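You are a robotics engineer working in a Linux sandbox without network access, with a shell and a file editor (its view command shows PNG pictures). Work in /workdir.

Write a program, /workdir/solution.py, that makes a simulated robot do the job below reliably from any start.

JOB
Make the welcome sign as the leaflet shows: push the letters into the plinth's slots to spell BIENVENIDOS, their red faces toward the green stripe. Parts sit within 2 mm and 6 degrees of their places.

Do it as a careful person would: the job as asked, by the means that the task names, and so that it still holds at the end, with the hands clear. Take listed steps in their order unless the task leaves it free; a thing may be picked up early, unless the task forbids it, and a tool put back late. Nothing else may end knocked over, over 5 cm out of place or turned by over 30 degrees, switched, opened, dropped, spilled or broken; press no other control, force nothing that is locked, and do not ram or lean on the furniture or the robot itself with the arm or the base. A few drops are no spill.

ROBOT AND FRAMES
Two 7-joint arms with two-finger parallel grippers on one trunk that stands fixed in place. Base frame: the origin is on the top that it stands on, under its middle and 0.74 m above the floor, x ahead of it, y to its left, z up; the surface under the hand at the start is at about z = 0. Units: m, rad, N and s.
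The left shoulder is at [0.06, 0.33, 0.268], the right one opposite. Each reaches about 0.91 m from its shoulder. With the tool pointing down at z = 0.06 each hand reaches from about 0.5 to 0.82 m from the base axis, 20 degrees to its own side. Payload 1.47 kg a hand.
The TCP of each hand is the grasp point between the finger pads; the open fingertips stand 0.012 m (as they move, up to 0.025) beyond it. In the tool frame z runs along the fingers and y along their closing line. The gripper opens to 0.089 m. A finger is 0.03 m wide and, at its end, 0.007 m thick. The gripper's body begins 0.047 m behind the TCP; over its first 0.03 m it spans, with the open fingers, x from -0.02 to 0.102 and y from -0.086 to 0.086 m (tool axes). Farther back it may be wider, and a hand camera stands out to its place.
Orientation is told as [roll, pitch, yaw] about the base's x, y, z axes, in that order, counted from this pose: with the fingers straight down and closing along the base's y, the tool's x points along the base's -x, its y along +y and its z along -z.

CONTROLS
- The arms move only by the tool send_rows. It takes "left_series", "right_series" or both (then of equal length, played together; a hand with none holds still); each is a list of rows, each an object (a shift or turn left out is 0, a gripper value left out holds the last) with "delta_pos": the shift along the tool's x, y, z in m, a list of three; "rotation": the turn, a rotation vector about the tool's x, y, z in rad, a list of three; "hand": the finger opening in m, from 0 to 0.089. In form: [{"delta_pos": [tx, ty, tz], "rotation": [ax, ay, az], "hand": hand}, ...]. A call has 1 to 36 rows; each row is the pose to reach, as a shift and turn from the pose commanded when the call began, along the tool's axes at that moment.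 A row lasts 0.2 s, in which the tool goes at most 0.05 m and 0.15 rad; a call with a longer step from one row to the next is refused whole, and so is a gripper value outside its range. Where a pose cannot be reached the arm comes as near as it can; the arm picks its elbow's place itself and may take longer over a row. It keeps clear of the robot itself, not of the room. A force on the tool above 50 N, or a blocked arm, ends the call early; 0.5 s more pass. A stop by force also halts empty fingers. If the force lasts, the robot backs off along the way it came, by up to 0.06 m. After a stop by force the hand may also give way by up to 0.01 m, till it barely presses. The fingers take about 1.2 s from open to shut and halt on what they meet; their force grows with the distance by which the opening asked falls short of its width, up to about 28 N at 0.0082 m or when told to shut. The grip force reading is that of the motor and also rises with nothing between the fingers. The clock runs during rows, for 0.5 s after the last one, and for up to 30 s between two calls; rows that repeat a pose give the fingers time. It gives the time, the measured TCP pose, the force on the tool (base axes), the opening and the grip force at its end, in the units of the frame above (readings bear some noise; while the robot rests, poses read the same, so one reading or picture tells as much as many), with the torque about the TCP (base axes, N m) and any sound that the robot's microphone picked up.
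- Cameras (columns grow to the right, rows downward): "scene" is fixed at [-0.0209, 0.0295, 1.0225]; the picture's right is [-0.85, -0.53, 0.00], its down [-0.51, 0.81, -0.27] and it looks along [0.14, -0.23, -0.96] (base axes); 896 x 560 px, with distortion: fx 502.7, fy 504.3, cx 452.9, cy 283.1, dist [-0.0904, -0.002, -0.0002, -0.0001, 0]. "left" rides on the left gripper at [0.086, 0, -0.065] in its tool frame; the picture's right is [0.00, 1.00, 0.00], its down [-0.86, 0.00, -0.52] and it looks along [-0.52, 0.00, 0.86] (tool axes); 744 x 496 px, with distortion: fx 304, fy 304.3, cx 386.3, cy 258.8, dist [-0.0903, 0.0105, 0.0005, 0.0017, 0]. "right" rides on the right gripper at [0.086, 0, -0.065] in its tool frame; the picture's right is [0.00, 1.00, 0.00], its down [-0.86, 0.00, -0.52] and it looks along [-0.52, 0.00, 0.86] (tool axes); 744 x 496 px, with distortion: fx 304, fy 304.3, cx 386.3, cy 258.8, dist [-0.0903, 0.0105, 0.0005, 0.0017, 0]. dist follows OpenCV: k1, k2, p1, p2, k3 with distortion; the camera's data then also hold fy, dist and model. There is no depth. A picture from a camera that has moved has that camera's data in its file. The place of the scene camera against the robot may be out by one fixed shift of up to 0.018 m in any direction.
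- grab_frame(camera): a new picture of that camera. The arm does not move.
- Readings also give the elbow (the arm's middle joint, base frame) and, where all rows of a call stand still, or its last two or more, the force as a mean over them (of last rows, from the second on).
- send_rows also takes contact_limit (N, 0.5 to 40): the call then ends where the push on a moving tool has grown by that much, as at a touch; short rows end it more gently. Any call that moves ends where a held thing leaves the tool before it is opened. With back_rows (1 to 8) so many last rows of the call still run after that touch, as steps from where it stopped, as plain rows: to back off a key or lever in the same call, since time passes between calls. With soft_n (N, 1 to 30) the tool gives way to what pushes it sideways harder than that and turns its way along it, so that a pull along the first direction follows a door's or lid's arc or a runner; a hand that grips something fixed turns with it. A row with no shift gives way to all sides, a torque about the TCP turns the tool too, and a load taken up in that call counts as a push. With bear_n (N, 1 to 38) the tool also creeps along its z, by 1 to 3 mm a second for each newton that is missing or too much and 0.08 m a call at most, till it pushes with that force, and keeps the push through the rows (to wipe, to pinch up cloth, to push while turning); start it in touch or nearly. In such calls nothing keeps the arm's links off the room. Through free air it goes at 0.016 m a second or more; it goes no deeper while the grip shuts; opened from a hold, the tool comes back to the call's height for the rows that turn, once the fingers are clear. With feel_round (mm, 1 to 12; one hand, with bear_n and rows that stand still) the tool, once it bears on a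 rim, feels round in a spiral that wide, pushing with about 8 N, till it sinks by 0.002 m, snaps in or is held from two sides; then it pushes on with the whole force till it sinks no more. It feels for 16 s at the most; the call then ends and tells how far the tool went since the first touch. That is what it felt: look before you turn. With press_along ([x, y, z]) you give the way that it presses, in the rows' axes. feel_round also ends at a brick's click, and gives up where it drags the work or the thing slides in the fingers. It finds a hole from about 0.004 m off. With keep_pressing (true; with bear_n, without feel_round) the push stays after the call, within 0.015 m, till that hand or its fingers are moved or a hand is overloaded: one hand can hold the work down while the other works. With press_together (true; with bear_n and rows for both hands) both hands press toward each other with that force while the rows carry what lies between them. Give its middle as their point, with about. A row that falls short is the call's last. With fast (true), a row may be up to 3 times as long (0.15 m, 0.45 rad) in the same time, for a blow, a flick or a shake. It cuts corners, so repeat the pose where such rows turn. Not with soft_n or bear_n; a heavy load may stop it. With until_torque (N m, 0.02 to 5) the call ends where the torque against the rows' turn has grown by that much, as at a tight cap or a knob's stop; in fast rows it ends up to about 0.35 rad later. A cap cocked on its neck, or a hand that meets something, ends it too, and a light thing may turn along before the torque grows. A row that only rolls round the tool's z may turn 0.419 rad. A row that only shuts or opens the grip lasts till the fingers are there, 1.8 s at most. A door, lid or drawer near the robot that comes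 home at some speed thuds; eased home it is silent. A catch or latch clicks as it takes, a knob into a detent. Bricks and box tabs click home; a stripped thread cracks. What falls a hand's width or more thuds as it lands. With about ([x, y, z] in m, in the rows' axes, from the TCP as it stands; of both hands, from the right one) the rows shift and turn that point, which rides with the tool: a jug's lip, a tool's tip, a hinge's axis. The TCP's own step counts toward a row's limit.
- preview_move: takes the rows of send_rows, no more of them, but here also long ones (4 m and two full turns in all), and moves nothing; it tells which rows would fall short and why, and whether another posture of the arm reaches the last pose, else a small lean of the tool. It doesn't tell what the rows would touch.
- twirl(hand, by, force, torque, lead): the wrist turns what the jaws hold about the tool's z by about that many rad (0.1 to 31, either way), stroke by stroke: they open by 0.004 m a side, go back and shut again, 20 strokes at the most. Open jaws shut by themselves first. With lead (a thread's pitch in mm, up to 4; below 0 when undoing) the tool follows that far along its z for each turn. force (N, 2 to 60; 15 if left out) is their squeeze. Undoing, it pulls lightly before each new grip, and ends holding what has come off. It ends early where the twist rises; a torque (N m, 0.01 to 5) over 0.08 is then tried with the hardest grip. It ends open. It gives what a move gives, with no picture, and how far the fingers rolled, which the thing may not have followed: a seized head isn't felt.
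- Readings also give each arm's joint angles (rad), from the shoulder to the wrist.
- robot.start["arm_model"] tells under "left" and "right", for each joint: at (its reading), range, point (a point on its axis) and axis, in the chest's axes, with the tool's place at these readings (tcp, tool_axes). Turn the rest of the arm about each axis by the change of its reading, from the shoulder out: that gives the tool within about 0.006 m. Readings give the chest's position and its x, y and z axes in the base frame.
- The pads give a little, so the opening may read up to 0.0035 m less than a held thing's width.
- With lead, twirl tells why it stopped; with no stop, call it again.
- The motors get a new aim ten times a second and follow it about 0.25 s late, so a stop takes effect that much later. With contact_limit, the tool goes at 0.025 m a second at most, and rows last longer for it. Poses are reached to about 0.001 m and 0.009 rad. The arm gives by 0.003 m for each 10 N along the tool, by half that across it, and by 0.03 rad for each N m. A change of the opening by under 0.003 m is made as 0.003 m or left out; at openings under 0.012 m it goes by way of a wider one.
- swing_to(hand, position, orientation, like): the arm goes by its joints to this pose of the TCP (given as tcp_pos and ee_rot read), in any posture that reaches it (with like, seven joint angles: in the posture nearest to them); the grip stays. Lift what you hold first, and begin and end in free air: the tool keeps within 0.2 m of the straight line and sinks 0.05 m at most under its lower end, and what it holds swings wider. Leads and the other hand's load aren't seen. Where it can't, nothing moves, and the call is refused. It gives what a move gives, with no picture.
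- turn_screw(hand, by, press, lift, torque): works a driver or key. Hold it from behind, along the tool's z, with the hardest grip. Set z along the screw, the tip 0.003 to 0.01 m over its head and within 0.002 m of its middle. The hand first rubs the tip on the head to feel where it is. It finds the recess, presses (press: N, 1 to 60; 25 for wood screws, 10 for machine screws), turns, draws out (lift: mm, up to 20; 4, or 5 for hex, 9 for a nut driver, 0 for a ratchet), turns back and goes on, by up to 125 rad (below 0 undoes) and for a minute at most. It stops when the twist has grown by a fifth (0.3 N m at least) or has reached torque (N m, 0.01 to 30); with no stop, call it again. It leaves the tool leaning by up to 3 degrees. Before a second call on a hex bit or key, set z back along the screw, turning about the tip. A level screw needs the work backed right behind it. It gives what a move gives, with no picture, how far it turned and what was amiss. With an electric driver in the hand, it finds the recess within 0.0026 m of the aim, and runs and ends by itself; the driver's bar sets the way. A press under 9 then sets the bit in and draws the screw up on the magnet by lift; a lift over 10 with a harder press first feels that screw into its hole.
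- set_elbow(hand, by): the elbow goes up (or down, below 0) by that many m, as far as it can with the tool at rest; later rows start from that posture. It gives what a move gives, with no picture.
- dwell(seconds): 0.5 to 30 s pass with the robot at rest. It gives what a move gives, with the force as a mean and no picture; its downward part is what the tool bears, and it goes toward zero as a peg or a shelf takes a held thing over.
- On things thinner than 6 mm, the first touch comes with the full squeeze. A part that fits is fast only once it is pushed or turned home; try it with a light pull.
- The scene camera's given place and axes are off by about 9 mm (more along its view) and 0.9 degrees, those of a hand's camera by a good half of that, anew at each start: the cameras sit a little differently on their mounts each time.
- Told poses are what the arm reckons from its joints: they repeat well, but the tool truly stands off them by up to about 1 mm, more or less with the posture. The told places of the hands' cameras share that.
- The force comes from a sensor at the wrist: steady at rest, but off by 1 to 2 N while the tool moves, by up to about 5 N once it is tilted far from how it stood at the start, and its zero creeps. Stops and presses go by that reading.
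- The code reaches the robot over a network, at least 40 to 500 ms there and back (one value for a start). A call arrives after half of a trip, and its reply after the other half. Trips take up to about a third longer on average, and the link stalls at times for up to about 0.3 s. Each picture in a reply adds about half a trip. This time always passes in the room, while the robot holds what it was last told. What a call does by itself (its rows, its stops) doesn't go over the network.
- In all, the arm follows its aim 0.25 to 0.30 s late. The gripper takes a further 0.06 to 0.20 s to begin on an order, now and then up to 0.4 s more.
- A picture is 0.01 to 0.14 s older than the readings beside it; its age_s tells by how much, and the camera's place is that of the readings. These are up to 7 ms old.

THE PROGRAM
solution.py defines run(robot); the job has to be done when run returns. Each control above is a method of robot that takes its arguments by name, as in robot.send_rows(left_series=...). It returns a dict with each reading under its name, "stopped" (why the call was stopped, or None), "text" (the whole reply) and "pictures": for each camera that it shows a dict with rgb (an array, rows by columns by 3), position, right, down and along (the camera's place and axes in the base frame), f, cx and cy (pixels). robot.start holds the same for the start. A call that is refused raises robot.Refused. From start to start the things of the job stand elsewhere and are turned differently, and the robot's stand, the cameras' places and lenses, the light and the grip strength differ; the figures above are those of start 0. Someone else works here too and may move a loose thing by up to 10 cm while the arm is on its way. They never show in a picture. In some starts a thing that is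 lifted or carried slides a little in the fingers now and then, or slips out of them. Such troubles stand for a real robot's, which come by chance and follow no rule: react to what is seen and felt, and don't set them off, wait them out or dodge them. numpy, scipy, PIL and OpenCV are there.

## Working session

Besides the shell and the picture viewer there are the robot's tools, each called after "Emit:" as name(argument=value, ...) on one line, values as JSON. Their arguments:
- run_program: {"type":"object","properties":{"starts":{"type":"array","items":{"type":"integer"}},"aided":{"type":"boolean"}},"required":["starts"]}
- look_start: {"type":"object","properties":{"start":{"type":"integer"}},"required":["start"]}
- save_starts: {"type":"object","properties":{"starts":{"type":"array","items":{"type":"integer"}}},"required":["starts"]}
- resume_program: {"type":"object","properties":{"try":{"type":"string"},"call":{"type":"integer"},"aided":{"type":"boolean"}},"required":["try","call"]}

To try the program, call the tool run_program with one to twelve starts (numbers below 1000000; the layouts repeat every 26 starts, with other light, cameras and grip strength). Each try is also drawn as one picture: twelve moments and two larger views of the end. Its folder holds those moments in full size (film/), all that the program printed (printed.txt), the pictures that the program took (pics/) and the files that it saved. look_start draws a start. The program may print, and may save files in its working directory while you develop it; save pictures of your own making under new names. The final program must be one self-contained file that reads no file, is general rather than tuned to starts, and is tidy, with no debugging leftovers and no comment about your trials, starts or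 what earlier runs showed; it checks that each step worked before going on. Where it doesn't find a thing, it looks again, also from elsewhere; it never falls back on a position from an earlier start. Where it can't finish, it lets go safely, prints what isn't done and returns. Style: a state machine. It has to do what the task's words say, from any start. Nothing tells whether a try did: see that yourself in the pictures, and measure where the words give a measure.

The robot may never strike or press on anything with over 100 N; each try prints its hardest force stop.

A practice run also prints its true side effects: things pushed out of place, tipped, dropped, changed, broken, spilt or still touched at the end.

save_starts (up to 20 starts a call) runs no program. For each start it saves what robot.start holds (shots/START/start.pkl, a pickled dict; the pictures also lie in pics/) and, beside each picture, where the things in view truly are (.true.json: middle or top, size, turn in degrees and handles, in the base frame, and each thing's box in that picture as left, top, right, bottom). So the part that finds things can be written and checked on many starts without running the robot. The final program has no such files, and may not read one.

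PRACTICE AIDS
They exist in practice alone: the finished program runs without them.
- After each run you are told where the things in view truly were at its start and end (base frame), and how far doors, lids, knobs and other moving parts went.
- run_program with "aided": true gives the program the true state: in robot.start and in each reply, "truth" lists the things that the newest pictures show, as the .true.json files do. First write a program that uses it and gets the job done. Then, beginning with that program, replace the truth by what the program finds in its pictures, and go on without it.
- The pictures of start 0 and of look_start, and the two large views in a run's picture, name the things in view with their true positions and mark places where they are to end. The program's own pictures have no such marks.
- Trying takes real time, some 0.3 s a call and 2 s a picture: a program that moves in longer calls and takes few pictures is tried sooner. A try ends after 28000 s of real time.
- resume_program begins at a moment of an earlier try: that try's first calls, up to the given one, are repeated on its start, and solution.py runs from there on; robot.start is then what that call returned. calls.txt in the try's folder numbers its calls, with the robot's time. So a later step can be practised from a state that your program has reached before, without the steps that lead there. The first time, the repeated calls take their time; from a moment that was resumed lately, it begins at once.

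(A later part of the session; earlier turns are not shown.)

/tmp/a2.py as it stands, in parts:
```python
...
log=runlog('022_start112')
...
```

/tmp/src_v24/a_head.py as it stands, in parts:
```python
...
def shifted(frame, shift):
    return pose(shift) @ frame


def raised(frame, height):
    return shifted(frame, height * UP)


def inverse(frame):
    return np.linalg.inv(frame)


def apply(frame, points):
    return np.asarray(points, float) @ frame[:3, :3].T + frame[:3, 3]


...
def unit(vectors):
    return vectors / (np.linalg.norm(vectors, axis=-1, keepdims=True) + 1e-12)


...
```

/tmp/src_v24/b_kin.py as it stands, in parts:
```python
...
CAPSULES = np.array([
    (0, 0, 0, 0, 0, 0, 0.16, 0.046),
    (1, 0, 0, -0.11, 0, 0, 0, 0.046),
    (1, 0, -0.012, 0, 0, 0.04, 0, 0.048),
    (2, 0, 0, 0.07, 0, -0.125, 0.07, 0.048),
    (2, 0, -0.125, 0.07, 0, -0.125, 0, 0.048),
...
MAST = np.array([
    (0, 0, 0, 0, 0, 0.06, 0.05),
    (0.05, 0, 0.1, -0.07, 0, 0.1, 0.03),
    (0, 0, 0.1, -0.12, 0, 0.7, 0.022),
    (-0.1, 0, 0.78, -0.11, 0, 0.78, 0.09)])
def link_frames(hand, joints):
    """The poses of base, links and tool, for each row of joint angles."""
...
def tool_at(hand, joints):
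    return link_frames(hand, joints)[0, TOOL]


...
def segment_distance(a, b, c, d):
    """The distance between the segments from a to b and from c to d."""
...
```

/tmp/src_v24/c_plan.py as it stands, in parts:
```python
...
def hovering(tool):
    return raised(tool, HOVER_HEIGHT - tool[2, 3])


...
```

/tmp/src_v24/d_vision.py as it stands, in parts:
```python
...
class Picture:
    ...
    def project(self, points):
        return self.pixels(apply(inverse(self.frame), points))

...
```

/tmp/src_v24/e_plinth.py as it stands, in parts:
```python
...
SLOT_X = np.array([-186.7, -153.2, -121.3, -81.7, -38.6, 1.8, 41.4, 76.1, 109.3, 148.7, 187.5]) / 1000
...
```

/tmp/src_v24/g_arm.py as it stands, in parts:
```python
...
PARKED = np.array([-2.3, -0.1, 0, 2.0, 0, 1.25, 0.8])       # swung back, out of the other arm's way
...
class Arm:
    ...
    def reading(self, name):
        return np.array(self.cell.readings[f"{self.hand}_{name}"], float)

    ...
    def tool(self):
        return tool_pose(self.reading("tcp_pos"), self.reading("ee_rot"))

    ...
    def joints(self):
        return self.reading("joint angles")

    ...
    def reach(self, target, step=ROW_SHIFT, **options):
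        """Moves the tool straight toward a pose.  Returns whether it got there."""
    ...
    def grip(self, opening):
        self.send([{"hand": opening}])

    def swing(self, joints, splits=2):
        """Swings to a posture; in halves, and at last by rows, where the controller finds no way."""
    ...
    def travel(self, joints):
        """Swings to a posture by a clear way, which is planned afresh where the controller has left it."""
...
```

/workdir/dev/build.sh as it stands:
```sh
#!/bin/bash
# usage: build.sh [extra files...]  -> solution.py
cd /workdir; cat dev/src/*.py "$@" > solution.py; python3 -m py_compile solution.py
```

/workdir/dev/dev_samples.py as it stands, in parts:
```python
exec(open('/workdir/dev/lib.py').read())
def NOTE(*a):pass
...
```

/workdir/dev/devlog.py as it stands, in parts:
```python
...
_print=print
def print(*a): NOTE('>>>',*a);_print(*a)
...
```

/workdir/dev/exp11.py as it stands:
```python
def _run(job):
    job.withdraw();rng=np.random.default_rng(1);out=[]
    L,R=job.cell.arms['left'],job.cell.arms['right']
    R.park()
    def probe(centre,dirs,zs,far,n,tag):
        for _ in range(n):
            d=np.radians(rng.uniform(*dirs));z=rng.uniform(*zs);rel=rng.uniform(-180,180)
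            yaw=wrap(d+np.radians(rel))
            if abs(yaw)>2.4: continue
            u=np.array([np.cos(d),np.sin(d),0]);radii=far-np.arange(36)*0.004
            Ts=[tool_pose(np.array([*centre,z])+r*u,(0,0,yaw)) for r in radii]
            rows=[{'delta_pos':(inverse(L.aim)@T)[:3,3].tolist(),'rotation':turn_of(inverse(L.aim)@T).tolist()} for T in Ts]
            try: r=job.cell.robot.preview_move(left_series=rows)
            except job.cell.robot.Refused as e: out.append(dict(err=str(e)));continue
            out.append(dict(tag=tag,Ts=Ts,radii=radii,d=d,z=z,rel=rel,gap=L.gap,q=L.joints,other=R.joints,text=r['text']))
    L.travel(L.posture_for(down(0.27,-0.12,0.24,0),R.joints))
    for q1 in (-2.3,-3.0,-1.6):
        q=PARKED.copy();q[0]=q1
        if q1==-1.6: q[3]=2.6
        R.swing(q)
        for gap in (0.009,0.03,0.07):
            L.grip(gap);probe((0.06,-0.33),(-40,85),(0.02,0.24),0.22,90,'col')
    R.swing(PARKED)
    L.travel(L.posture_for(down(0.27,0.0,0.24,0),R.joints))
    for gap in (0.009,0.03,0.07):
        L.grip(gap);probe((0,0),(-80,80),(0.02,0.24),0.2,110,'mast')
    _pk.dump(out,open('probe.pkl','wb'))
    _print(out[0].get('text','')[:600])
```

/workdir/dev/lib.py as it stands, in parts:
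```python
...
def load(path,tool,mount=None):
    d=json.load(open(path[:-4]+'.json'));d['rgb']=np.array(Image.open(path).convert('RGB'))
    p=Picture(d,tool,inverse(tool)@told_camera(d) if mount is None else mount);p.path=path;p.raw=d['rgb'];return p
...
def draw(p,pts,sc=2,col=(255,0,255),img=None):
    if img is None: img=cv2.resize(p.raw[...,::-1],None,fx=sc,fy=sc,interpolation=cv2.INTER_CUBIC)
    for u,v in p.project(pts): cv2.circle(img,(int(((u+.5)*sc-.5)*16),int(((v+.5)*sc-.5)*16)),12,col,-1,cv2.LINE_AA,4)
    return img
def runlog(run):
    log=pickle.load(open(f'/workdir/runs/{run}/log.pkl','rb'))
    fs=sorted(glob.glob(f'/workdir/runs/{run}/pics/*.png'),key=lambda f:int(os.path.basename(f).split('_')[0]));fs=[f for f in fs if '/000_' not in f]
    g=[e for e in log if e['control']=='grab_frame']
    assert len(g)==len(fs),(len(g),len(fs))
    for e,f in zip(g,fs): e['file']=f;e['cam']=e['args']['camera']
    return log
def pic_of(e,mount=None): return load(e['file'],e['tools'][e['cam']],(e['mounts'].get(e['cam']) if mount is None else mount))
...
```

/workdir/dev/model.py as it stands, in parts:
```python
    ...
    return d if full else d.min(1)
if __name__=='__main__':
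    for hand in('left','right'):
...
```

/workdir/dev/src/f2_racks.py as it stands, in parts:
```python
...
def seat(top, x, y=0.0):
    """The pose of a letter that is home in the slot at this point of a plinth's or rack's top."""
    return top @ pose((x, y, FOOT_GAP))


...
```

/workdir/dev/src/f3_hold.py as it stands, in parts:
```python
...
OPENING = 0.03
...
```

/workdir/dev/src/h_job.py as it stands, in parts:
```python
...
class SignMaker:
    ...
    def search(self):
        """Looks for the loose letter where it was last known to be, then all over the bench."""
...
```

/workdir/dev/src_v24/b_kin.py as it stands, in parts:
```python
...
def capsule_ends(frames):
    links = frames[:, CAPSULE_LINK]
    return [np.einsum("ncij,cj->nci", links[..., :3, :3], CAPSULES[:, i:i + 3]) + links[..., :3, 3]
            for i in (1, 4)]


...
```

View /workdir/runs/029_start0/film.png

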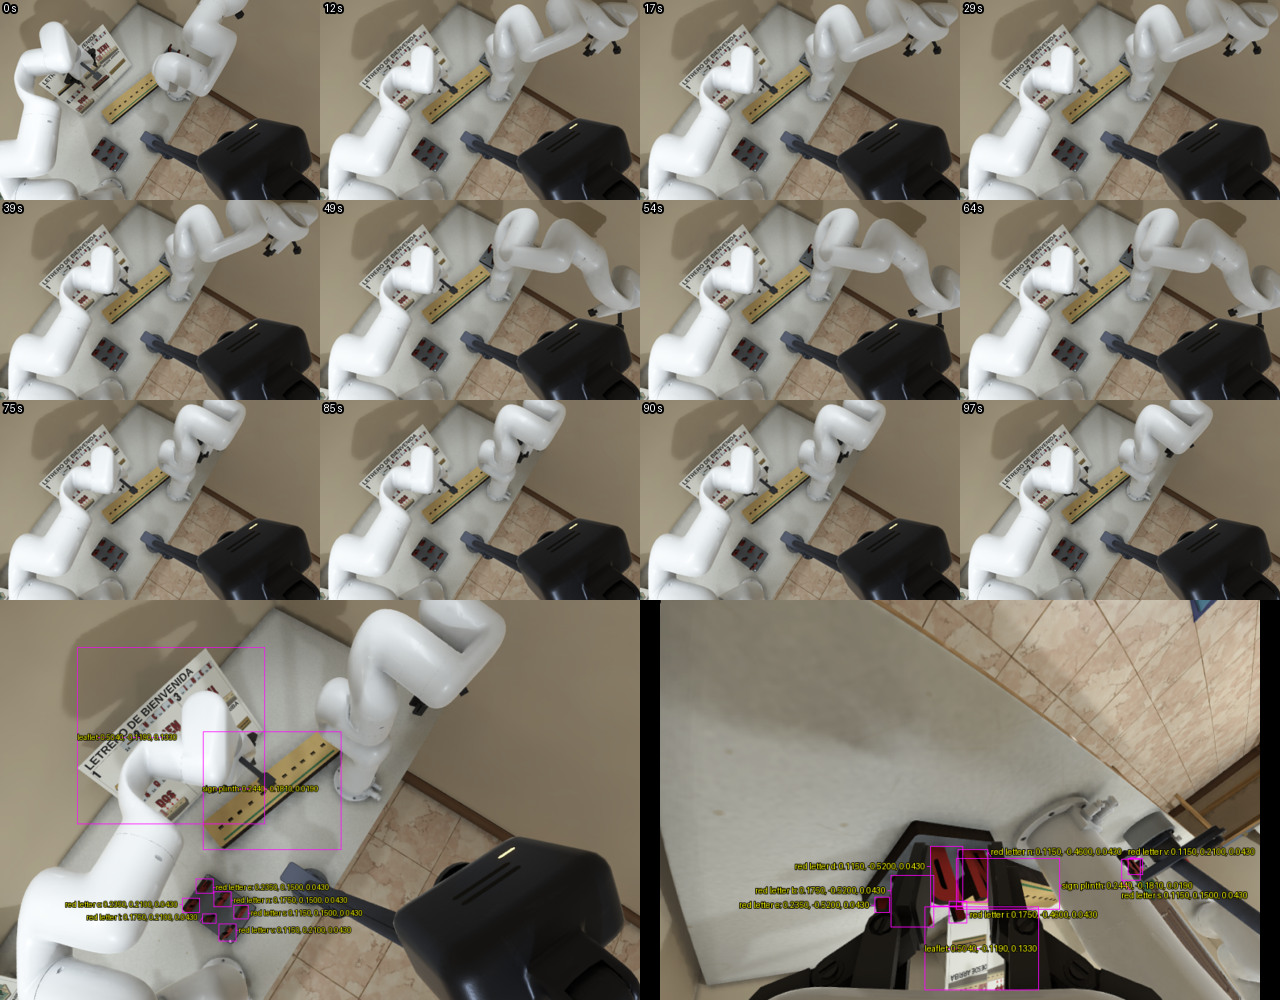

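```bash
cd /workdir/dev; python3 - <<'EOF'
s=open('exp11.py').read()
s=s.replace("for q1 in (-2.3,-3.0,-1.6):","for q1 in (-2.3,-2.95):").replace("        if q1==-1.6: q[3]=2.6\n","").replace("R.swing(q)","R.travel(q)").replace("R.swing(PARKED)","R.travel(PARKED)").replace("0.22,90,'col'","0.22,130,'col'")
open('exp11.py','w').write(s)
EOF
./build.sh dev/devlog.py dev/exp11.py
```

```text
(no output)
```

Emit:
run_program(starts=[0], aided=true)

```text
start 0: the program ran to its end; ended at 122 s after 860 calls; force stops 0; side effects: none; picture: runs/030_start0/film.png
truly, at the start (base frame, m): sign plinth middle [0.244, -0.181, 0.019], turned -106.0 degrees; red letter b middle [0.175, -0.52, 0.043], turned -90.0 degrees; red letter i middle [0.175, 0.21, 0.043], turned -90.0 degrees; red letter e middle [0.235, 0.15, 0.043], turned -90.0 degrees; red letter n middle [0.115, -0.46, 0.043], turned -90.0 degrees; red letter v middle [0.115, 0.21, 0.043], turned -90.0 degrees; red letter e middle [0.235, -0.52, 0.043], turned -90.0 degrees; red letter n middle [0.175, 0.15, 0.043], turned -90.0 degrees; red letter i middle [0.175, -0.46, 0.043], turned -90.0 degrees; red letter d middle [0.115, -0.52, 0.043], turned -90.0 degrees; red letter o middle [0.235, 0.21, 0.043], turned -90.0 degrees; red letter s middle [0.115, 0.15, 0.043], turned -90.0 degrees; leaflet middle [0.504, -0.119, 0.133], turned -97.0 degrees
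truly, at the end (base frame, m): sign plinth middle [0.244, -0.181, 0.019], turned -106.0 degrees; red letter i middle [0.175, 0.21, 0.043], turned -90.0 degrees; red letter e middle [0.235, 0.15, 0.043], turned -90.0 degrees; red letter n middle [0.115, -0.46, 0.043], turned -90.0 degrees; red letter v middle [0.115, 0.21, 0.043], turned -90.0 degrees; red letter e middle [0.235, -0.52, 0.043], turned -90.0 degrees; red letter n middle [0.175, 0.15, 0.043], turned -90.0 degrees; red letter i middle [0.175, -0.46, 0.043], turned -90.0 degrees; red letter d middle [0.115, -0.52, 0.043], turned -90.0 degrees; red letter o middle [0.235, 0.21, 0.043], turned -90.0 degrees; red letter s middle [0.115, 0.15, 0.043], turned -90.0 degrees; leaflet middle [0.504, -0.119, 0.133], turned -97.0 degrees
left hand would fall short: row 1, 2, 3, 4, 5, 6, 7, 8, 9, 10, 19, 20, 21, 22, 23, 24, 25, 26, 27, 28, 29, 30, 31, 32, 33, 34, 35, 36 (row 1: joint 7 at its end (1 is at the shoulder); short by 0.004 m and 0.052 rad; no clear posture reaches the last pose from here)
filled 0 calls 20 clock 114.0
```

```bash
cd /workdir; cat > /tmp/probe.py <<'EOF'
exec(open('/workdir/dev/lib.py').read())
import re
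from collections import Counter
P=pickle.load(open('/workdir/runs/030_start0/probe.pkl','rb'))
print(len(P),Counter(p.get('err','')[:60] for p in P))
print(Counter(re.sub(r'[\d.]+','#',re.sub(r'short: row [\d, ]+','short ',p['text']))[:130] for p in P if 'text' in p).most_common(12))
good=[]
for p in P:
    if 'text' not in p: continue
    m=re.search(r'fall short: row ([\d, ]+) \(row (\d+): ([^;]+); short by ([\d.]+) m and ([\d.]+) rad',p['text'])
    if not m: continue
    rows=[int(x) for x in m.group(1).split(',')]
    if rows[0]>1 and rows==list(range(rows[0],37)) and 'meet' in m.group(3):
        p['k']=rows[0]-1;p['why']=m.group(3);p['short']=float(m.group(4));good.append(p)
print(len(good),Counter((p['tag'],p['why']) for p in good))
pickle.dump(good,open('/tmp/probe_good.pkl','wb'))
EOF
python3 /tmp/probe.py
```

```text
840 Counter({'': 840})
[('left hand would fall short (row #: the arm would meet the other arm; short by # m and # rad; no clear posture reaches the last pos', 271), ("left hand would fall short (row #: the arm would meet the robot's body; short by # m and # rad; no clear posture reaches the last ", 222), ('left hand would fall short (row #: the arm is stretched; short by # m and # rad; no clear posture reaches the last pose from here)', 121), ('every row is in reach', 113), ('left hand would fall short (row #: joint # at its end (# is at the shoulder); short by # m and # rad; no clear posture reaches the', 92), ('left hand would fall short (row #: the arm would meet the other arm; short by # m and # rad; another posture of the arm reaches th', 7), ('left hand would fall short (row #: joint #, # at its end (# is at the shoulder); short by # m and # rad; another posture of the ar', 5), ('left hand would fall short (row #: joint #, # at its end (# is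 at the shoulder); short by # m and # rad; no clear posture reaches ', 5), ("left hand would fall short (row #: the arm would meet the robot's body; short by # m and # rad; another posture of the arm reaches", 3), ('left hand would fall short (row #: joint # at its end (# is at the shoulder); short by # m and # rad; another posture of the arm r', 1)]
466 Counter({('col', 'the arm would meet the other arm'): 250, ('col', "the arm would meet the robot's body"): 118, ('mast', "the arm would meet the robot's body"): 98})
```

```bash
cd /workdir; cat > /tmp/probe2.py <<'EOF'
exec(open('/workdir/dev/lib.py').read())
G=pickle.load(open('/tmp/probe_good.pkl','rb'))
from collections import Counter
print(Counter(p['short'] for p in G).most_common(14))
W,H=560,380
img=np.full((H*3,W*3,3),255,np.uint8)
for p in G:
    p['r']=p['radii'][p['k']]+min(p['short'],0.004)
    row=0 if p['tag']=='col' and 'body' in p['why'] else 1 if p['tag']=='col' else 2
    col=0 if p['gap']<0.02 else 1 if p['gap']<0.05 else 2
    x=int(col*W+W/2+p['rel']/180*(W/2-10));y=int(row*H+H-10-(p['r']-0.06)/0.17*(H-20))
    c=cv2.applyColorMap(np.uint8([[p['z']/0.24*255]]),cv2.COLORMAP_JET)[0,0].tolist()
    cv2.circle(img,(x,y),4,c,-1)
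for row in range(3):
    for r in range(80,230,20):
        y=int(row*H+H-10-(r/1000-0.06)/0.17*(H-20));cv2.line(img,(0,y),(3*W,y),(220,220,220),1);cv2.putText(img,str(r),(0,y),0,0.4,(0,0,0))
    cv2.line(img,(0,row*H),(3*W,row*H),(0,0,0),1)
for col in range(3):
    for a in(-180,-90,0,90,180):
        x=int(col*W+W/2+a/180*(W/2-10));cv2.line(img,(x,0),(x,3*H),(200,200,200) if abs(a)<180 else (0,0,0),1)
cv2.imwrite('/tmp/p.png',img)
EOF
python3 /tmp/probe2.py
```

```text
[(0.004, 129), (0.005, 117), (0.006, 106), (0.003, 61), (0.007, 53)]
```

View /tmp/p.png

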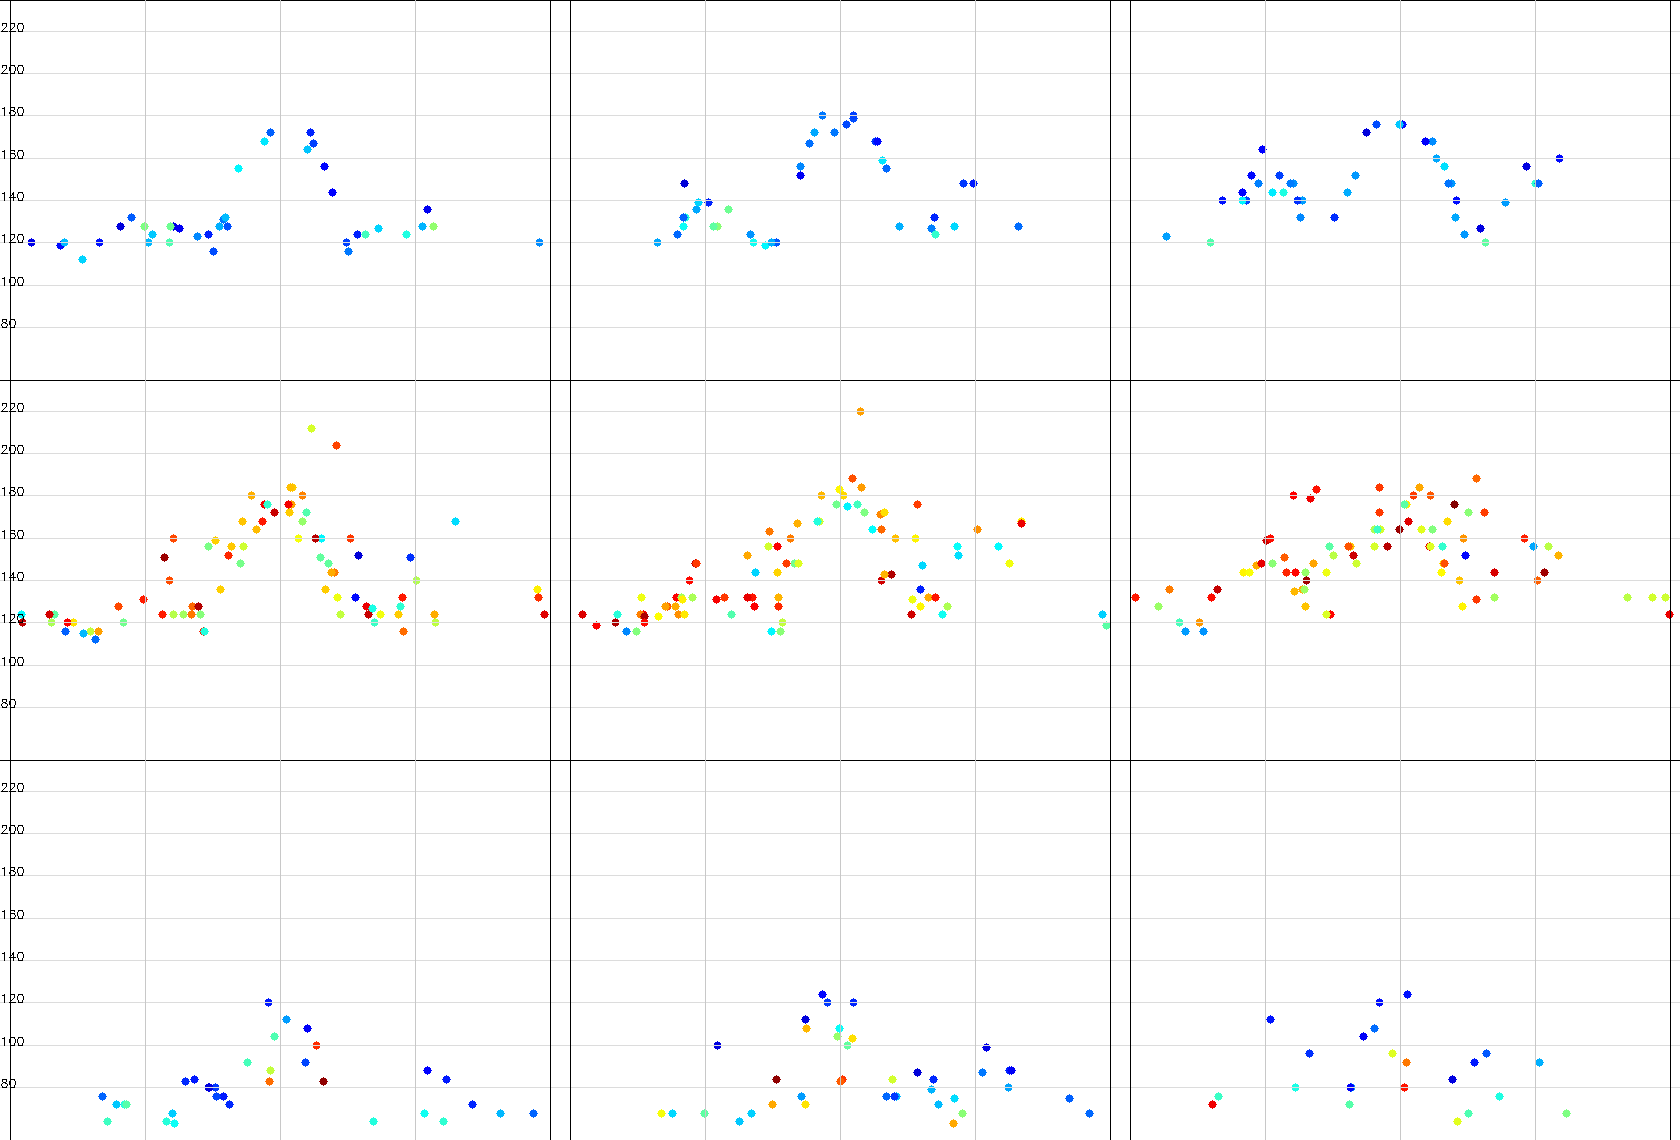

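```bash
cd /workdir; cat > /tmp/fitb.py <<'EOF'
exec(open('/workdir/dev/lib.py').read())
G=pickle.load(open('/tmp/probe_good.pkl','rb'))
for p in G:
    u=np.array([np.cos(p['d']),np.sin(p['d']),0]);p['T']=shifted(p['Ts'][p['k']],u*p['short'])
D=pickle.load(open('/tmp/bound.pkl','rb'))
names='r0 foot r1 a2 b2 r2 z3 r3 r15 h16 z16 r16 x17 z17 r17 hk zk rk'.split()
x0=np.array([46,46,46,-12,40,48,70,48,40,15,-80,38,86,-72,22,20,-55,22.])
def hand_caps(x,gap):
    v=dict(zip(names,x/1000));n=len(gap);o=np.ones(n)
    C=[(0,0,-0.15,0,0,-0.08,v['r15']),(0,-v['h16'],v['z16'],0,v['h16'],v['z16'],v['r16']),(v['x17'],0,v['z17'],0.04,0,-0.125,v['r17']),
       (0,-v['hk']-gap/2,v['zk'],0,v['hk']+gap/2,v['zk'],v['rk'])]
    return np.array([[c*o for c in cap] for cap in C]).transpose(2,0,1)
def col_caps(x):
    v=dict(zip(names,x/1000))
    return np.array([(0,0,0,0,0,0,0.16,v['r0']),(0,0,0,0,0,0,0.06,v['foot']),(1,0,0,-0.11,0,0,0,v['r1']),(1,0,v['a2'],0,0,v['b2'],0,v['r2']),(2,0,0,v['z3'],0,-0.125,v['z3'],v['r3']),*CAPSULES[4:8]])
def dist(x,T,gap,F):
    H=hand_caps(x,gap);a,b=[np.einsum('nij,ncj->nci',T[:,:3,:3],H[...,i:i+3])+T[:,None,:3,3] for i in(0,3)]
    C=col_caps(x);Fl=F[:,C[:,0].astype(int)];c,d=[np.einsum('ncij,cj->nci',Fl[...,:3,:3],C[:,i:i+3])+Fl[...,:3,3] for i in(1,4)]
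    return segment_distance(a[:,:,None],b[:,:,None],c[:,None],d[:,None])-H[:,:,None,6]-C[:,7]-0.02
col=[p for p in G if p['tag']=='col']
A=(np.array([p['T'] for p in col]),np.array([p['gap'] for p in col]),np.array([link_frames('right',p['other'])[0] for p in col]))
def own(ds): return (np.array([tool_at(d['hand'],d['q']) for d in ds]),np.array([d['gap'] for d in ds]),np.array([link_frames(d['hand'],d['q'])[0] for d in ds]))
meet=[d for d in D if d['kind']=='meet'];B=own(meet)
ok=[d for d in D if d['kind']=='ok'];O=own(ok);near=dist(x0,*O).min(axis=(1,2))<0.03;O=tuple(c[near] for c in O);ok=[d for d,k in zip(ok,near) if k]
def clr(x): return [dist(x,*S).min(axis=(1,2))*1000 for S in(A,B,O)]
def res(x):
    a,b,o=clr(x);return np.concatenate((np.where(a>0,np.arcsinh(a/2)*1.0,a/1.5),np.arcsinh(b/3),np.minimum(o,0)/2,(x-x0)/10))
def rep(x):
    a,b,o=clr(x);print(dict(zip(names,x.round(0).tolist())));print('probe',np.percentile(a,[0,5,25,50,75,90,95]).round(1),'meet',np.percentile(b,[0,10,25,50,75,90,100]).round(1),'ok',len(o),np.percentile(o,[0,0.5,1,2,5,10]).round(1))
if __name__=='__main__':
    rep(x0);x=least_squares(res,x0,x_scale=5).x;rep(x)
    ma=[p for p in G if p['tag']=='mast'];T=np.array([p['T'] for p in ma]);gap=np.array([p['gap'] for p in ma])
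    H=hand_caps(x,gap);a,b=[np.einsum('nij,ncj->nci',T[:,:3,:3],H[...,i:i+3])+T[:,None,:3,3] for i in(0,3)]
    m=segment_distance(a[:,:,None],b[:,:,None],MAST[:,:3],MAST[:,3:6])-H[:,:,None,6]-MAST[:,6]-0.02
    print('mast',np.percentile(m.min(axis=(1,2))*1000,[0,10,25,50,75,90,100]).round(0))
    for lo,hi in((0,.05),(.05,.09),(.09,.13),(.13,.18),(.18,.25)):
        k=(T[:,2,3]>lo)&(T[:,2,3]<hi);print(lo,k.sum(),np.percentile(m[k].min(axis=(1,2))*1000,[0,25,50,75,100]).round(0))
EOF
python3 /tmp/fitb.py
```

```text
{'r0': 46.0, 'foot': 46.0, 'r1': 46.0, 'a2': -12.0, 'b2': 40.0, 'r2': 48.0, 'z3': 70.0, 'r3': 48.0, 'r15': 40.0, 'h16': 15.0, 'z16': -80.0, 'r16': 38.0, 'x17': 86.0, 'z17': -72.0, 'r17': 22.0, 'hk': 20.0, 'zk': -55.0, 'rk': 22.0}
probe [-19.5  -7.5  -1.1   3.6   8.5  12.   16.1] meet [-7.6  2.6  3.1  6.1 11.6 12.8 17.8] ok 1789 [-8.6 -4.3 -0.7  0.7  2.8  7.9]
{'r0': 53.0, 'foot': 46.0, 'r1': 49.0, 'a2': -9.0, 'b2': 30.0, 'r2': 51.0, 'z3': 83.0, 'r3': 42.0, 'r15': 46.0, 'h16': 24.0, 'z16': -75.0, 'r16': 29.0, 'x17': 95.0, 'z17': -81.0, 'r17': 8.0, 'hk': 37.0, 'zk': -52.0, 'rk': 4.0}
probe [-7.1 -3.5  0.5  3.6  7.3 10.6 12.4] meet [-6.5  2.   2.9  4.4  9.  10.1 11.8] ok 1789 [-7.5 -0.6 -0.3  1.6  3.2  6.9]
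mast [-64. -44. -32. -23. -18. -15.  -5.]
0 34 [-64. -49. -38. -24. -18.]
0.05 23 [-42. -30. -27. -21. -11.]
0.09 21 [-23. -19. -16. -15.  -5.]
0.13 11 [-26. -22. -18. -14. -12.]
0.18 9 [-28. -26. -24. -21. -12.]
```

```bash
cd /workdir; cat > /tmp/fitb2.py <<'EOF'
__name__='x';exec(open('/tmp/fitb.py').read())
for lo,hi in((80,100),(0,12),(150,180)):
  for g in(0.009,0.03,0.07):
    S=[p for p in col if lo<=abs(p['rel'])<=hi and abs(p['gap']-g)<0.005]
    print(lo,g,' '.join(f"[z{p['z']*1000:.0f} d{np.degrees(p['d']):.0f} q{p['other'][0]:.1f} {'B' if 'body' in p['why'] else 'A'} {np.linalg.norm(p['T'][:2,3]-(0.06,-0.33))*1000:.0f}]" for p in sorted(S,key=lambda p:p['z'])))
EOF
python3 /tmp/fitb2.py
```

```text
80 0.009 [z27 d31 q-2.9 B 139] [z41 d-4 q-2.2 A 151] [z52 d42 q-2.9 B 133] [z73 d19 q-2.9 B 128] [z74 d85 q-2.2 B 122] [z77 d35 q-2.2 B 126] [z97 d24 q-2.9 B 127] [z101 d-3 q-2.9 A 129] [z120 d23 q-2.9 B 128] [z132 d24 q-2.2 A 140] [z185 d5 q-2.9 A 118] [z203 d52 q-2.9 A 131] [z205 d33 q-2.2 A 133]
80 0.03 [z36 d24 q-2.9 B 149] [z39 d71 q-2.9 B 139] [z43 d1 q-2.9 B 150] [z70 d24 q-2.9 B 136] [z81 d7 q-2.9 B 139] [z112 d71 q-2.2 B 128] [z123 d62 q-2.2 B 131] [z130 d59 q-2.2 A 134] [z177 d9 q-2.2 A 167] [z198 d15 q-2.2 A 151] [z212 d49 q-2.2 A 131] [z225 d23 q-2.2 A 148]
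80 0.07 [z24 d47 q-2.9 B 158] [z30 d15 q-2.2 B 165] [z32 d58 q-2.2 B 153] [z46 d9 q-2.9 B 153] [z53 d43 q-2.2 B 148] [z60 d25 q-2.2 B 151] [z70 d-5 q-2.2 A 158] [z86 d83 q-2.2 B 144] [z102 d28 q-2.2 B 150] [z123 d4 q-2.9 A 149] [z134 d6 q-2.2 A 157] [z170 d18 q-2.2 A 147] [z187 d0 q-2.9 A 140] [z202 d16 q-2.2 A 161] [z208 d51 q-2.9 A 160] [z216 d12 q-2.9 A 149] [z223 d20 q-2.2 A 159] [z233 d22 q-2.9 A 147]
0 0.009 [z53 d80 q-2.2 B 172] [z85 d50 q-2.9 B 171] [z102 d16 q-2.2 A 176] [z162 d69 q-2.9 A 185] [z162 d2 q-2.9 A 173] [z165 d58 q-2.9 A 185] [z173 d38 q-2.2 A 176] [z205 d-1 q-2.9 A 168] [z213 d68 q-2.2 A 177] [z213 d36 q-2.9 A 177] [z224 d46 q-2.9 A 172]
0 0.03 [z46 d6 q-2.2 B 182] [z48 d46 q-2.9 B 176] [z48 d25 q-2.2 B 179] [z58 d-2 q-2.9 B 180] [z59 d58 q-2.9 B 174] [z88 d49 q-2.2 A 175] [z106 d-7 q-2.2 A 176] [z117 d46 q-2.9 A 176] [z152 d15 q-2.2 A 183] [z160 d79 q-2.9 A 181] [z192 d76 q-2.9 A 188]
0 0.07 [z34 d43 q-2.2 B 176] [z78 d30 q-2.9 B 178] [z112 d50 q-2.9 A 176] [z156 d63 q-2.2 A 176] [z196 d31 q-2.9 A 180] [z218 d23 q-2.9 A 170] [z227 d0 q-2.9 A 156] [z234 d49 q-2.9 A 166]
150 0.009 [z25 d59 q-2.9 B 121] [z63 d69 q-2.9 B 121] [z90 d71 q-2.2 A 125] [z112 d69 q-2.2 A 124] [z130 d46 q-2.2 A 122] [z154 d67 q-2.9 A 136] [z199 d78 q-2.2 A 132] [z218 d70 q-2.9 A 126] [z220 d60 q-2.9 A 124] [z227 d66 q-2.2 A 121]
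150 0.03 [z80 d72 q-2.2 A 125] [z111 d83 q-2.9 A 119] [z211 d51 q-2.2 A 119] [z219 d72 q-2.2 A 124]
150 0.07 [z69 d56 q-2.9 B 123] [z127 d79 q-2.2 A 129] [z134 d83 q-2.2 A 132] [z139 d77 q-2.9 A 134] [z139 d80 q-2.2 A 133] [z182 d80 q-2.9 A 136] [z204 d81 q-2.2 A 132] [z215 d84 q-2.2 A 127]
```

```bash
cd /workdir; cat > /tmp/fitb3.py <<'EOF'
__name__='x';exec(open('/tmp/fitb.py').read())
from scipy.optimize import differential_evolution
rng=np.random.default_rng(0)
def fit(free,x0):
    idx=[names.index(n) for n in free.split()]
    def full(y): x=x0.copy();x[idx]=y;return x
    best=None
    for t in range(6):
        r=least_squares(lambda y:res(full(y)),x0[idx]+rng.normal(0,4,len(idx))*(t>0),x_scale=5,max_nfev=40)
        if best is None or r.cost<best.cost: best=r
    print('cost',round(best.cost));rep(full(best.x));return full(best.x)
x=fit('foot r15 h16 z16 r16 x17 r17 hk zk rk',x0)
x=fit('r0 foot r1 r2 r15 h16 z16 r16 x17 r17 hk zk rk',x0)
ma=[p for p in G if p['tag']=='mast'];T=np.array([p['T'] for p in ma]);gap=np.array([p['gap'] for p in ma])
H=hand_caps(x,gap);a,b=[np.einsum('nij,ncj->nci',T[:,:3,:3],H[...,i:i+3])+T[:,None,:3,3] for i in(0,3)]
def mclr(y):
    M=np.array([(y[0],0,0,y[0],0,y[1],y[2]),(y[3],0,100,y[4],0,700,y[5]),(y[6],0,y[7],-70,0,y[7],y[8])])/1000
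    return (segment_distance(a[:,:,None],b[:,:,None],M[:,:3],M[:,3:6])-H[:,:,None,6]-M[:,6]-0.02).min(axis=(1,2))*1000
y0=np.array([0,60,20,0,-120,10,20,100,10.])
r=least_squares(lambda y:np.append(np.arcsinh(mclr(y)/2),(y-y0)/30),y0,x_scale=5);print(r.x.round(),np.percentile(mclr(r.x),[0,10,25,50,75,90,100]).round(0))
EOF
python3 /tmp/fitb3.py; python3 - <<'EOF'
import cv2
im=cv2.imread('/workdir/runs/028_start5/film/'+sorted(__import__('os').listdir('/workdir/runs/028_start5/film'))[0]);print(im.shape)
EOF
```

```text
cost 844
{'r0': 46.0, 'foot': 59.0, 'r1': 46.0, 'a2': -12.0, 'b2': 40.0, 'r2': 48.0, 'z3': 70.0, 'r3': 48.0, 'r15': 45.0, 'h16': 0.0, 'z16': -93.0, 'r16': 51.0, 'x17': 90.0, 'z17': -72.0, 'r17': 13.0, 'hk': 36.0, 'zk': -49.0, 'rk': 7.0}
probe [-14.1  -3.9   1.6   5.1   8.7  12.2  14.3] meet [-7.   2.1  3.9  4.6  6.7  9.  13.9] ok 1789 [-7.6 -2.3 -0.8  0.9  3.6  6.4]
cost 741
{'r0': 55.0, 'foot': 64.0, 'r1': 49.0, 'a2': -12.0, 'b2': 40.0, 'r2': 52.0, 'z3': 70.0, 'r3': 48.0, 'r15': 44.0, 'h16': 27.0, 'z16': -67.0, 'r16': 24.0, 'x17': 93.0, 'z17': -72.0, 'r17': 8.0, 'hk': 38.0, 'zk': -51.0, 'rk': 1.0}
probe [-12.   -3.5   0.8   4.1   7.   10.4  12.3] meet [-6.4  2.1  3.3  4.3  9.2 10.4 11.6] ok 1789 [-7.6 -1.9 -0.2  1.8  3.6  6.9]
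[   0.   65.   28.   -1. -160.    8.   23.  136.   -9.] [-15.  -3.  -2.   0.   3.   6.  16.]
(400, 640, 3)
```

```bash
cd /workdir; cat > /tmp/mast.py <<'EOF'
exec(open('/workdir/dev/lib.py').read())
best=[]
for run in ['028_start18','028_start9','028_start5','027_start148','028_start1']:
    for e in runlog(run):
        if 'file' not in e or e['cam']=='scene' or e['mounts'][e['cam']] is None: continue
        C=e['tools'][e['cam']]@e['mounts'][e['cam']];v=apply(inverse(C),(0,0,0.08));d=np.linalg.norm(v)
        if v[2]/d>0.75 and v[1]/d<0.15 and d<0.45: best.append((C[2,3]/d,d,e,C))
best.sort(key=lambda b:b[0]);print(len(best))
ims=[];used=[]
for s,d,e,C in best:
    if any(np.linalg.norm(C[:3,3]-u)<0.13 for u in used): continue
    used.append(C[:3,3]);p=pic_of(e);print(C[:3,3].round(2))
    pts=np.vstack([np.linspace(m[:3],m[3:6],12) for m in MAST[:3]])
    img=draw(p,pts,sc=2);u,v=(p.project(np.array([[0,0,0.08]]))[0]*2).astype(int)
    img=cv2.copyMakeBorder(img,300,300,300,300,cv2.BORDER_CONSTANT)[v+20:v+580,u+40:u+560];ims.append(cv2.convertScaleAbs(img,alpha=1.4))
    if len(ims)==3: break
cv2.imwrite('/tmp/p.png',np.hstack(ims))
EOF
python3 /tmp/mast.py
```

```text
7
[0.31 0.09 0.25]
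[ 0.22 -0.17  0.28]
```

View /tmp/p.png

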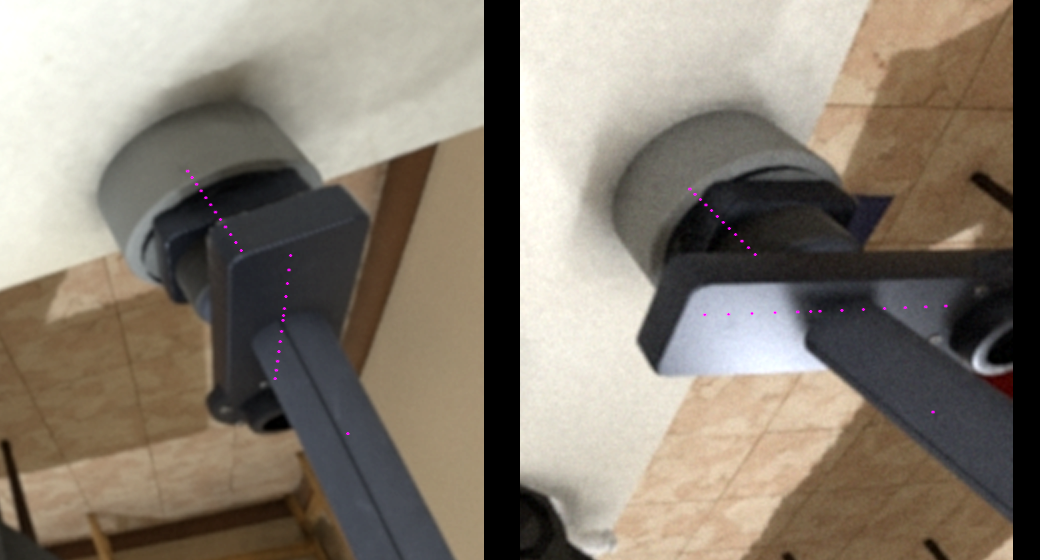

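```bash
cd /workdir; cat > /tmp/lay.py <<'EOF'
exec(open('/workdir/dev/lib.py').read())
out={}
for f in sorted(glob.glob('/workdir/runs/0[12]*/log.pkl')):
    try: L=pickle.load(open(f,'rb'))
    except Exception: continue
    s=int(f.split('start')[1].split('/')[0]);js=[e['job'] for e in L if isinstance(e,dict) and e.get('job') and e['job'].get('stock') and len(e['job']['stock'])==11]
    if not js: continue
    P=js[0]['plinth'];d=[np.linalg.norm(seat(P,x)[:2,3]-(0.06,-0.33))*1000 for x in SLOT_X]
    out.setdefault(s%26,[]).append((s,js[0],round(min(d)),int(np.argmin(d))))
pickle.dump({k:v[-1][1] for k,v in out.items()},open('/tmp/layouts.pkl','wb'))
print(' | '.join(f"L{k}: "+' '.join(f'{s}:{d}@{i}' for s,_,d,i in {x[0]:x for x in v}.values()) for k,v in sorted(out.items())))
EOF
python3 /tmp/lay.py; grep -n "choose D" runs/027_start148/notes.txt runs/028_start18/notes.txt | cut -c1-200;  grep -n "choose O" runs/027_start148/notes.txt runs/028_start18/notes.txt | cut -c1-200; grep -A3 "== RELEASE" runs/027_start148/notes.txt | tail -15 | cut -c1-250; grep -A3 "== RELEASE" runs/028_start18/notes.txt | tail -15 | head -5| cut -c1-250; sed -n 524,528p runs/028_start18/calls.txt | cut -c1-150
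```

```text
L0: 0:138@10 104:137@10 130:137@10 | L1: 1:199@8 105:201@8 131:200@8 | L2: 2:242@4 132:242@4 | L3: 3:171@0 107:171@0 133:170@0 | L4: 4:230@1 134:230@1 | L5: 5:183@8 135:184@9 | L6: 110:155@9 136:154@9 | L7: 111:195@7 137:195@7 | L8: 112:163@2 138:162@2 | L9: 9:169@10 139:169@10 | L10: 10:184@1 114:184@1 | L12: 116:164@8 | L13: 117:153@8 143:153@8 | L14: 118:154@0 | L15: 15:144@2 145:142@2 | L18: 18:130@9 148:129@9 | L19: 149:130@10 | L20: 20:174@9 | L24: 24:140@9
runs/027_start148/notes.txt:401:choose D 0 [('r', -7, 21), ('r', 0, 21), ('r', -14, 20), ('r', 7, 16), ('r', 14, 12)]
runs/028_start18/notes.txt:505:choose D 0 [('r', -7, 22), ('r', 0, 22), ('r', -14, 20), ('r', 7, 16), ('r', 14, 12)]
runs/027_start148/notes.txt:436:choose O 0 [('r', 14, 12), ('r', 7, 7), ('r', 0, -3), ('r', -7, -8), ('r', -14, -22)]
runs/028_start18/notes.txt:540:choose O 0 [('r', 14, 13), ('r', 7, 7), ('r', 0, -3), ('r', -7, -8), ('r', -14, -22)]
--
== RELEASE
   #307 507.6 send_ r [190.5 -316.4 89.0] [-0.1 7.0 87.5] F[3.4, -0.5, -1.4] g29.5   
   #308 510.1 send_ r [189.3 -316.7 187.8] [-0.1 7.0 87.6] F[-0.4, -0.7, 0.1] g30.5   
== CHOOSE
--
== RELEASE
   #333 554.8 send_ r [187.1 -359.6 94.5] [-0.1 -14.4 87.8] F[0.3, -0.7, 0.1] g30.0   
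   #334 555.7 send_ r [187.1 -359.4 111.7] [-0.2 -14.4 87.9] F[1.9, -1.7, -0.5] g30.0    right hand out of reach, approached as far as the arm can: row 1 (row 1: the arm would meet the robot's body; short by 0
   #335 559.7 send_ r [209.3 -359.7 190.2] [0.1 -13.9 87.2] F[-0.6, -0.5, 0.3] g30.5  cont=8 
--
== RELEASE
   #368 613.6 send_ r [185.7 -393.6 89.0] [0.3 0.5 87.6] F[-0.6, -0.5, 0.3] g29.5   
   #369 615.1 send_ r [185.1 -393.4 186.7] [0.2 0.6 87.6] F[-0.4, -0.6, 0.0] g29.5   
== CHOOSE
--
== RELEASE
   #403 795.2 send_ r [190.7 -316.8 89.4] [0.0 7.3 87.4] F[3.1, 0.3, -1.5] g29.6   
   #404 797.7 send_ r [188.8 -316.9 186.8] [0.1 7.6 87.4] F[0.0, 0.2, -0.5] g30.4   
== CHOOSE
524 1079.5 s send_rows
525 1083.7 s send_rows
526 1085.6 s swing_to
527 1087.6 s swing_to
528 1089.4 s swing_to
```

```bash
cd /workdir; sed -n 520,523p runs/028_start18/calls.txt; cat > dev/exp12.py <<'EOF'

def _run(job):
    R=job.cell.arms['right']
    def show(tag):
        t=job.cell.readings['text'];_print(tag,(R.tool[:3,3]*1000).round(1),R.joints.round(2),R.reading('force'),R.gap,[l[:150] for l in t.split('\n') if 'reach' in l or 'stopped' in l])
    def pv(*targets):
        _print('  preview',job.cell.robot.preview_move(right_series=[{'delta_pos':(inverse(R.aim)@T)[:3,3].tolist()} for T in targets])['text'][:230])
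    show('start');pv(*[raised(R.aim,0.01*k) for k in range(1,11)])
    R.grip(0.014);show('open');pv(*[raised(R.aim,0.01*k) for k in range(1,11)])
    out=unit(R.tool[:3,1]*R.tool[0,1])
    pv(*[shifted(raised(R.aim,0.01*k),0.001*out) for k in range(1,11)])
    R.reach(raised(R.aim,0.04),0.01,contact_limit=8);show('up')
    R.reach(shifted(R.aim,0.022*out),contact_limit=8);show('aside')
    R.reach(hovering(R.aim),contact_limit=8);show('hover')
    R.grip(OPENING);show('open')
EOF
dev/build.sh dev/devlog.py dev/exp12.py
```

```text
520 1070.6 s send_rows
521 1073.8 s send_rows
522 1075.6 s send_rows
523 1077.3 s send_rows
```

Emit:
resume_program(try="028_start18", call=522, aided=true)

```text
start 18: the program ran to its end; ended at 1087 s after 8 calls; force stops 0; side effects: none; picture: runs/031_start18/film.png
truly, at the start (base frame, m): sign plinth middle [0.194, -0.206, 0.019], turned -92.0 degrees; red letter b middle [0.125, -0.52, 0.043], turned -90.0 degrees; red letter i middle [0.125, 0.21, 0.043], turned -90.0 degrees; red letter e middle [0.185, 0.15, 0.043], turned -90.0 degrees; red letter n middle [0.065, -0.46, 0.043], turned -90.0 degrees; red letter v middle [0.065, 0.21, 0.043], turned -90.0 degrees; red letter e middle [0.185, -0.52, 0.043], turned -90.0 degrees; red letter n middle [0.125, 0.15, 0.043], turned -90.0 degrees; red letter i middle [0.125, -0.46, 0.043], turned -90.0 degrees; red letter d middle [0.065, -0.52, 0.043], turned -90.0 degrees; red letter o middle [0.185, 0.21, 0.043], turned -90.0 degrees; red letter s middle [0.065, 0.15, 0.043], turned -90.0 degrees; leaflet middle [0.385, -0.054, 0.133], turned -94.0 degrees
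truly, at the end (base frame, m): sign plinth middle [0.194, -0.206, 0.019], turned -92.0 degrees; red letter b middle [0.202, -0.019, 0.063], turned -93.0 degrees; red letter i middle [0.2, -0.053, 0.063], turned -92.0 degrees; red letter e middle [0.199, -0.085, 0.063], turned -93.0 degrees; red letter n middle [0.192, -0.247, 0.063], turned -93.0 degrees; red letter v middle [0.196, -0.168, 0.063], turned -92.0 degrees; red letter e middle [0.194, -0.208, 0.063], turned -93.0 degrees; red letter n middle [0.198, -0.124, 0.063], turned -93.0 degrees; red letter i middle [0.191, -0.282, 0.063], turned -92.0 degrees; red letter d middle [0.189, -0.315, 0.063], turned -93.0 degrees; red letter o middle [0.255, -0.228, 0.028], turned -78.0 degrees; red letter s middle [0.065, 0.15, 0.043], turned -90.0 degrees; leaflet middle [0.389, -0.053, 0.133], turned -93.0 degrees; handle bar middle [0.025, 0.62, 0.018], turned -90.0 degrees; cross divider middle [0.125, 0.595, 0.03], turned -90.0 degrees
start [ 186.9 -353.8   62.3] [ 0.25 -0.32 -0.31  2.91  2.94 -0.55 -1.4 ] [-1.9 -1.4 10.5] 0.0 []
  preview every row is in reach
open [ 186.7 -353.7   63. ] [ 0.25 -0.33 -0.31  2.91  2.94 -0.56 -1.4 ] [-1.2 -0.3  3.4] 0.0137 []
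  preview right hand would fall short: row 2, 3, 4, 5, 6, 7, 8, 9, 10 (row 2: the arm would meet the robot's body; short by 0.01 m and 0.0 rad; another posture of the arm reaches the last pose)
  preview every row is in reach
up [ 186.7 -353.6   63.1] [ 0.25 -0.33 -0.31  2.91  2.94 -0.56 -1.4 ] [-0.1 -0.6  0.6] 0.0141 ["right hand out of reach, approached as far as the arm can: row 2 (row 2: the arm would meet the robot's body; short by 0.009 m and 0.0 rad)", "stopped in row 2 (right hand): the arm was blocked (arm near the robot's body); the commanded pose is now the measured one"]
aside [ 209.1 -355.4   63.2] [ 0.28 -0.24 -0.35  2.84  2.97 -0.54 -1.43] [-0.2 -0.5  0.4] 0.0141 []
hover [ 208.5 -354.8  190.3] [ 0.26 -0.58 -0.25  2.66  2.98 -1.05 -1.4 ] [ 0.  -0.4  0.4] 0.0141 []
open [ 208.6 -354.8  190.3] [ 0.26 -0.58 -0.25  2.66  2.98 -1.05 -1.4 ] [-0.2 -0.4  0.5] 0.03 []
filled 0 calls 5 clock 1086.9
```

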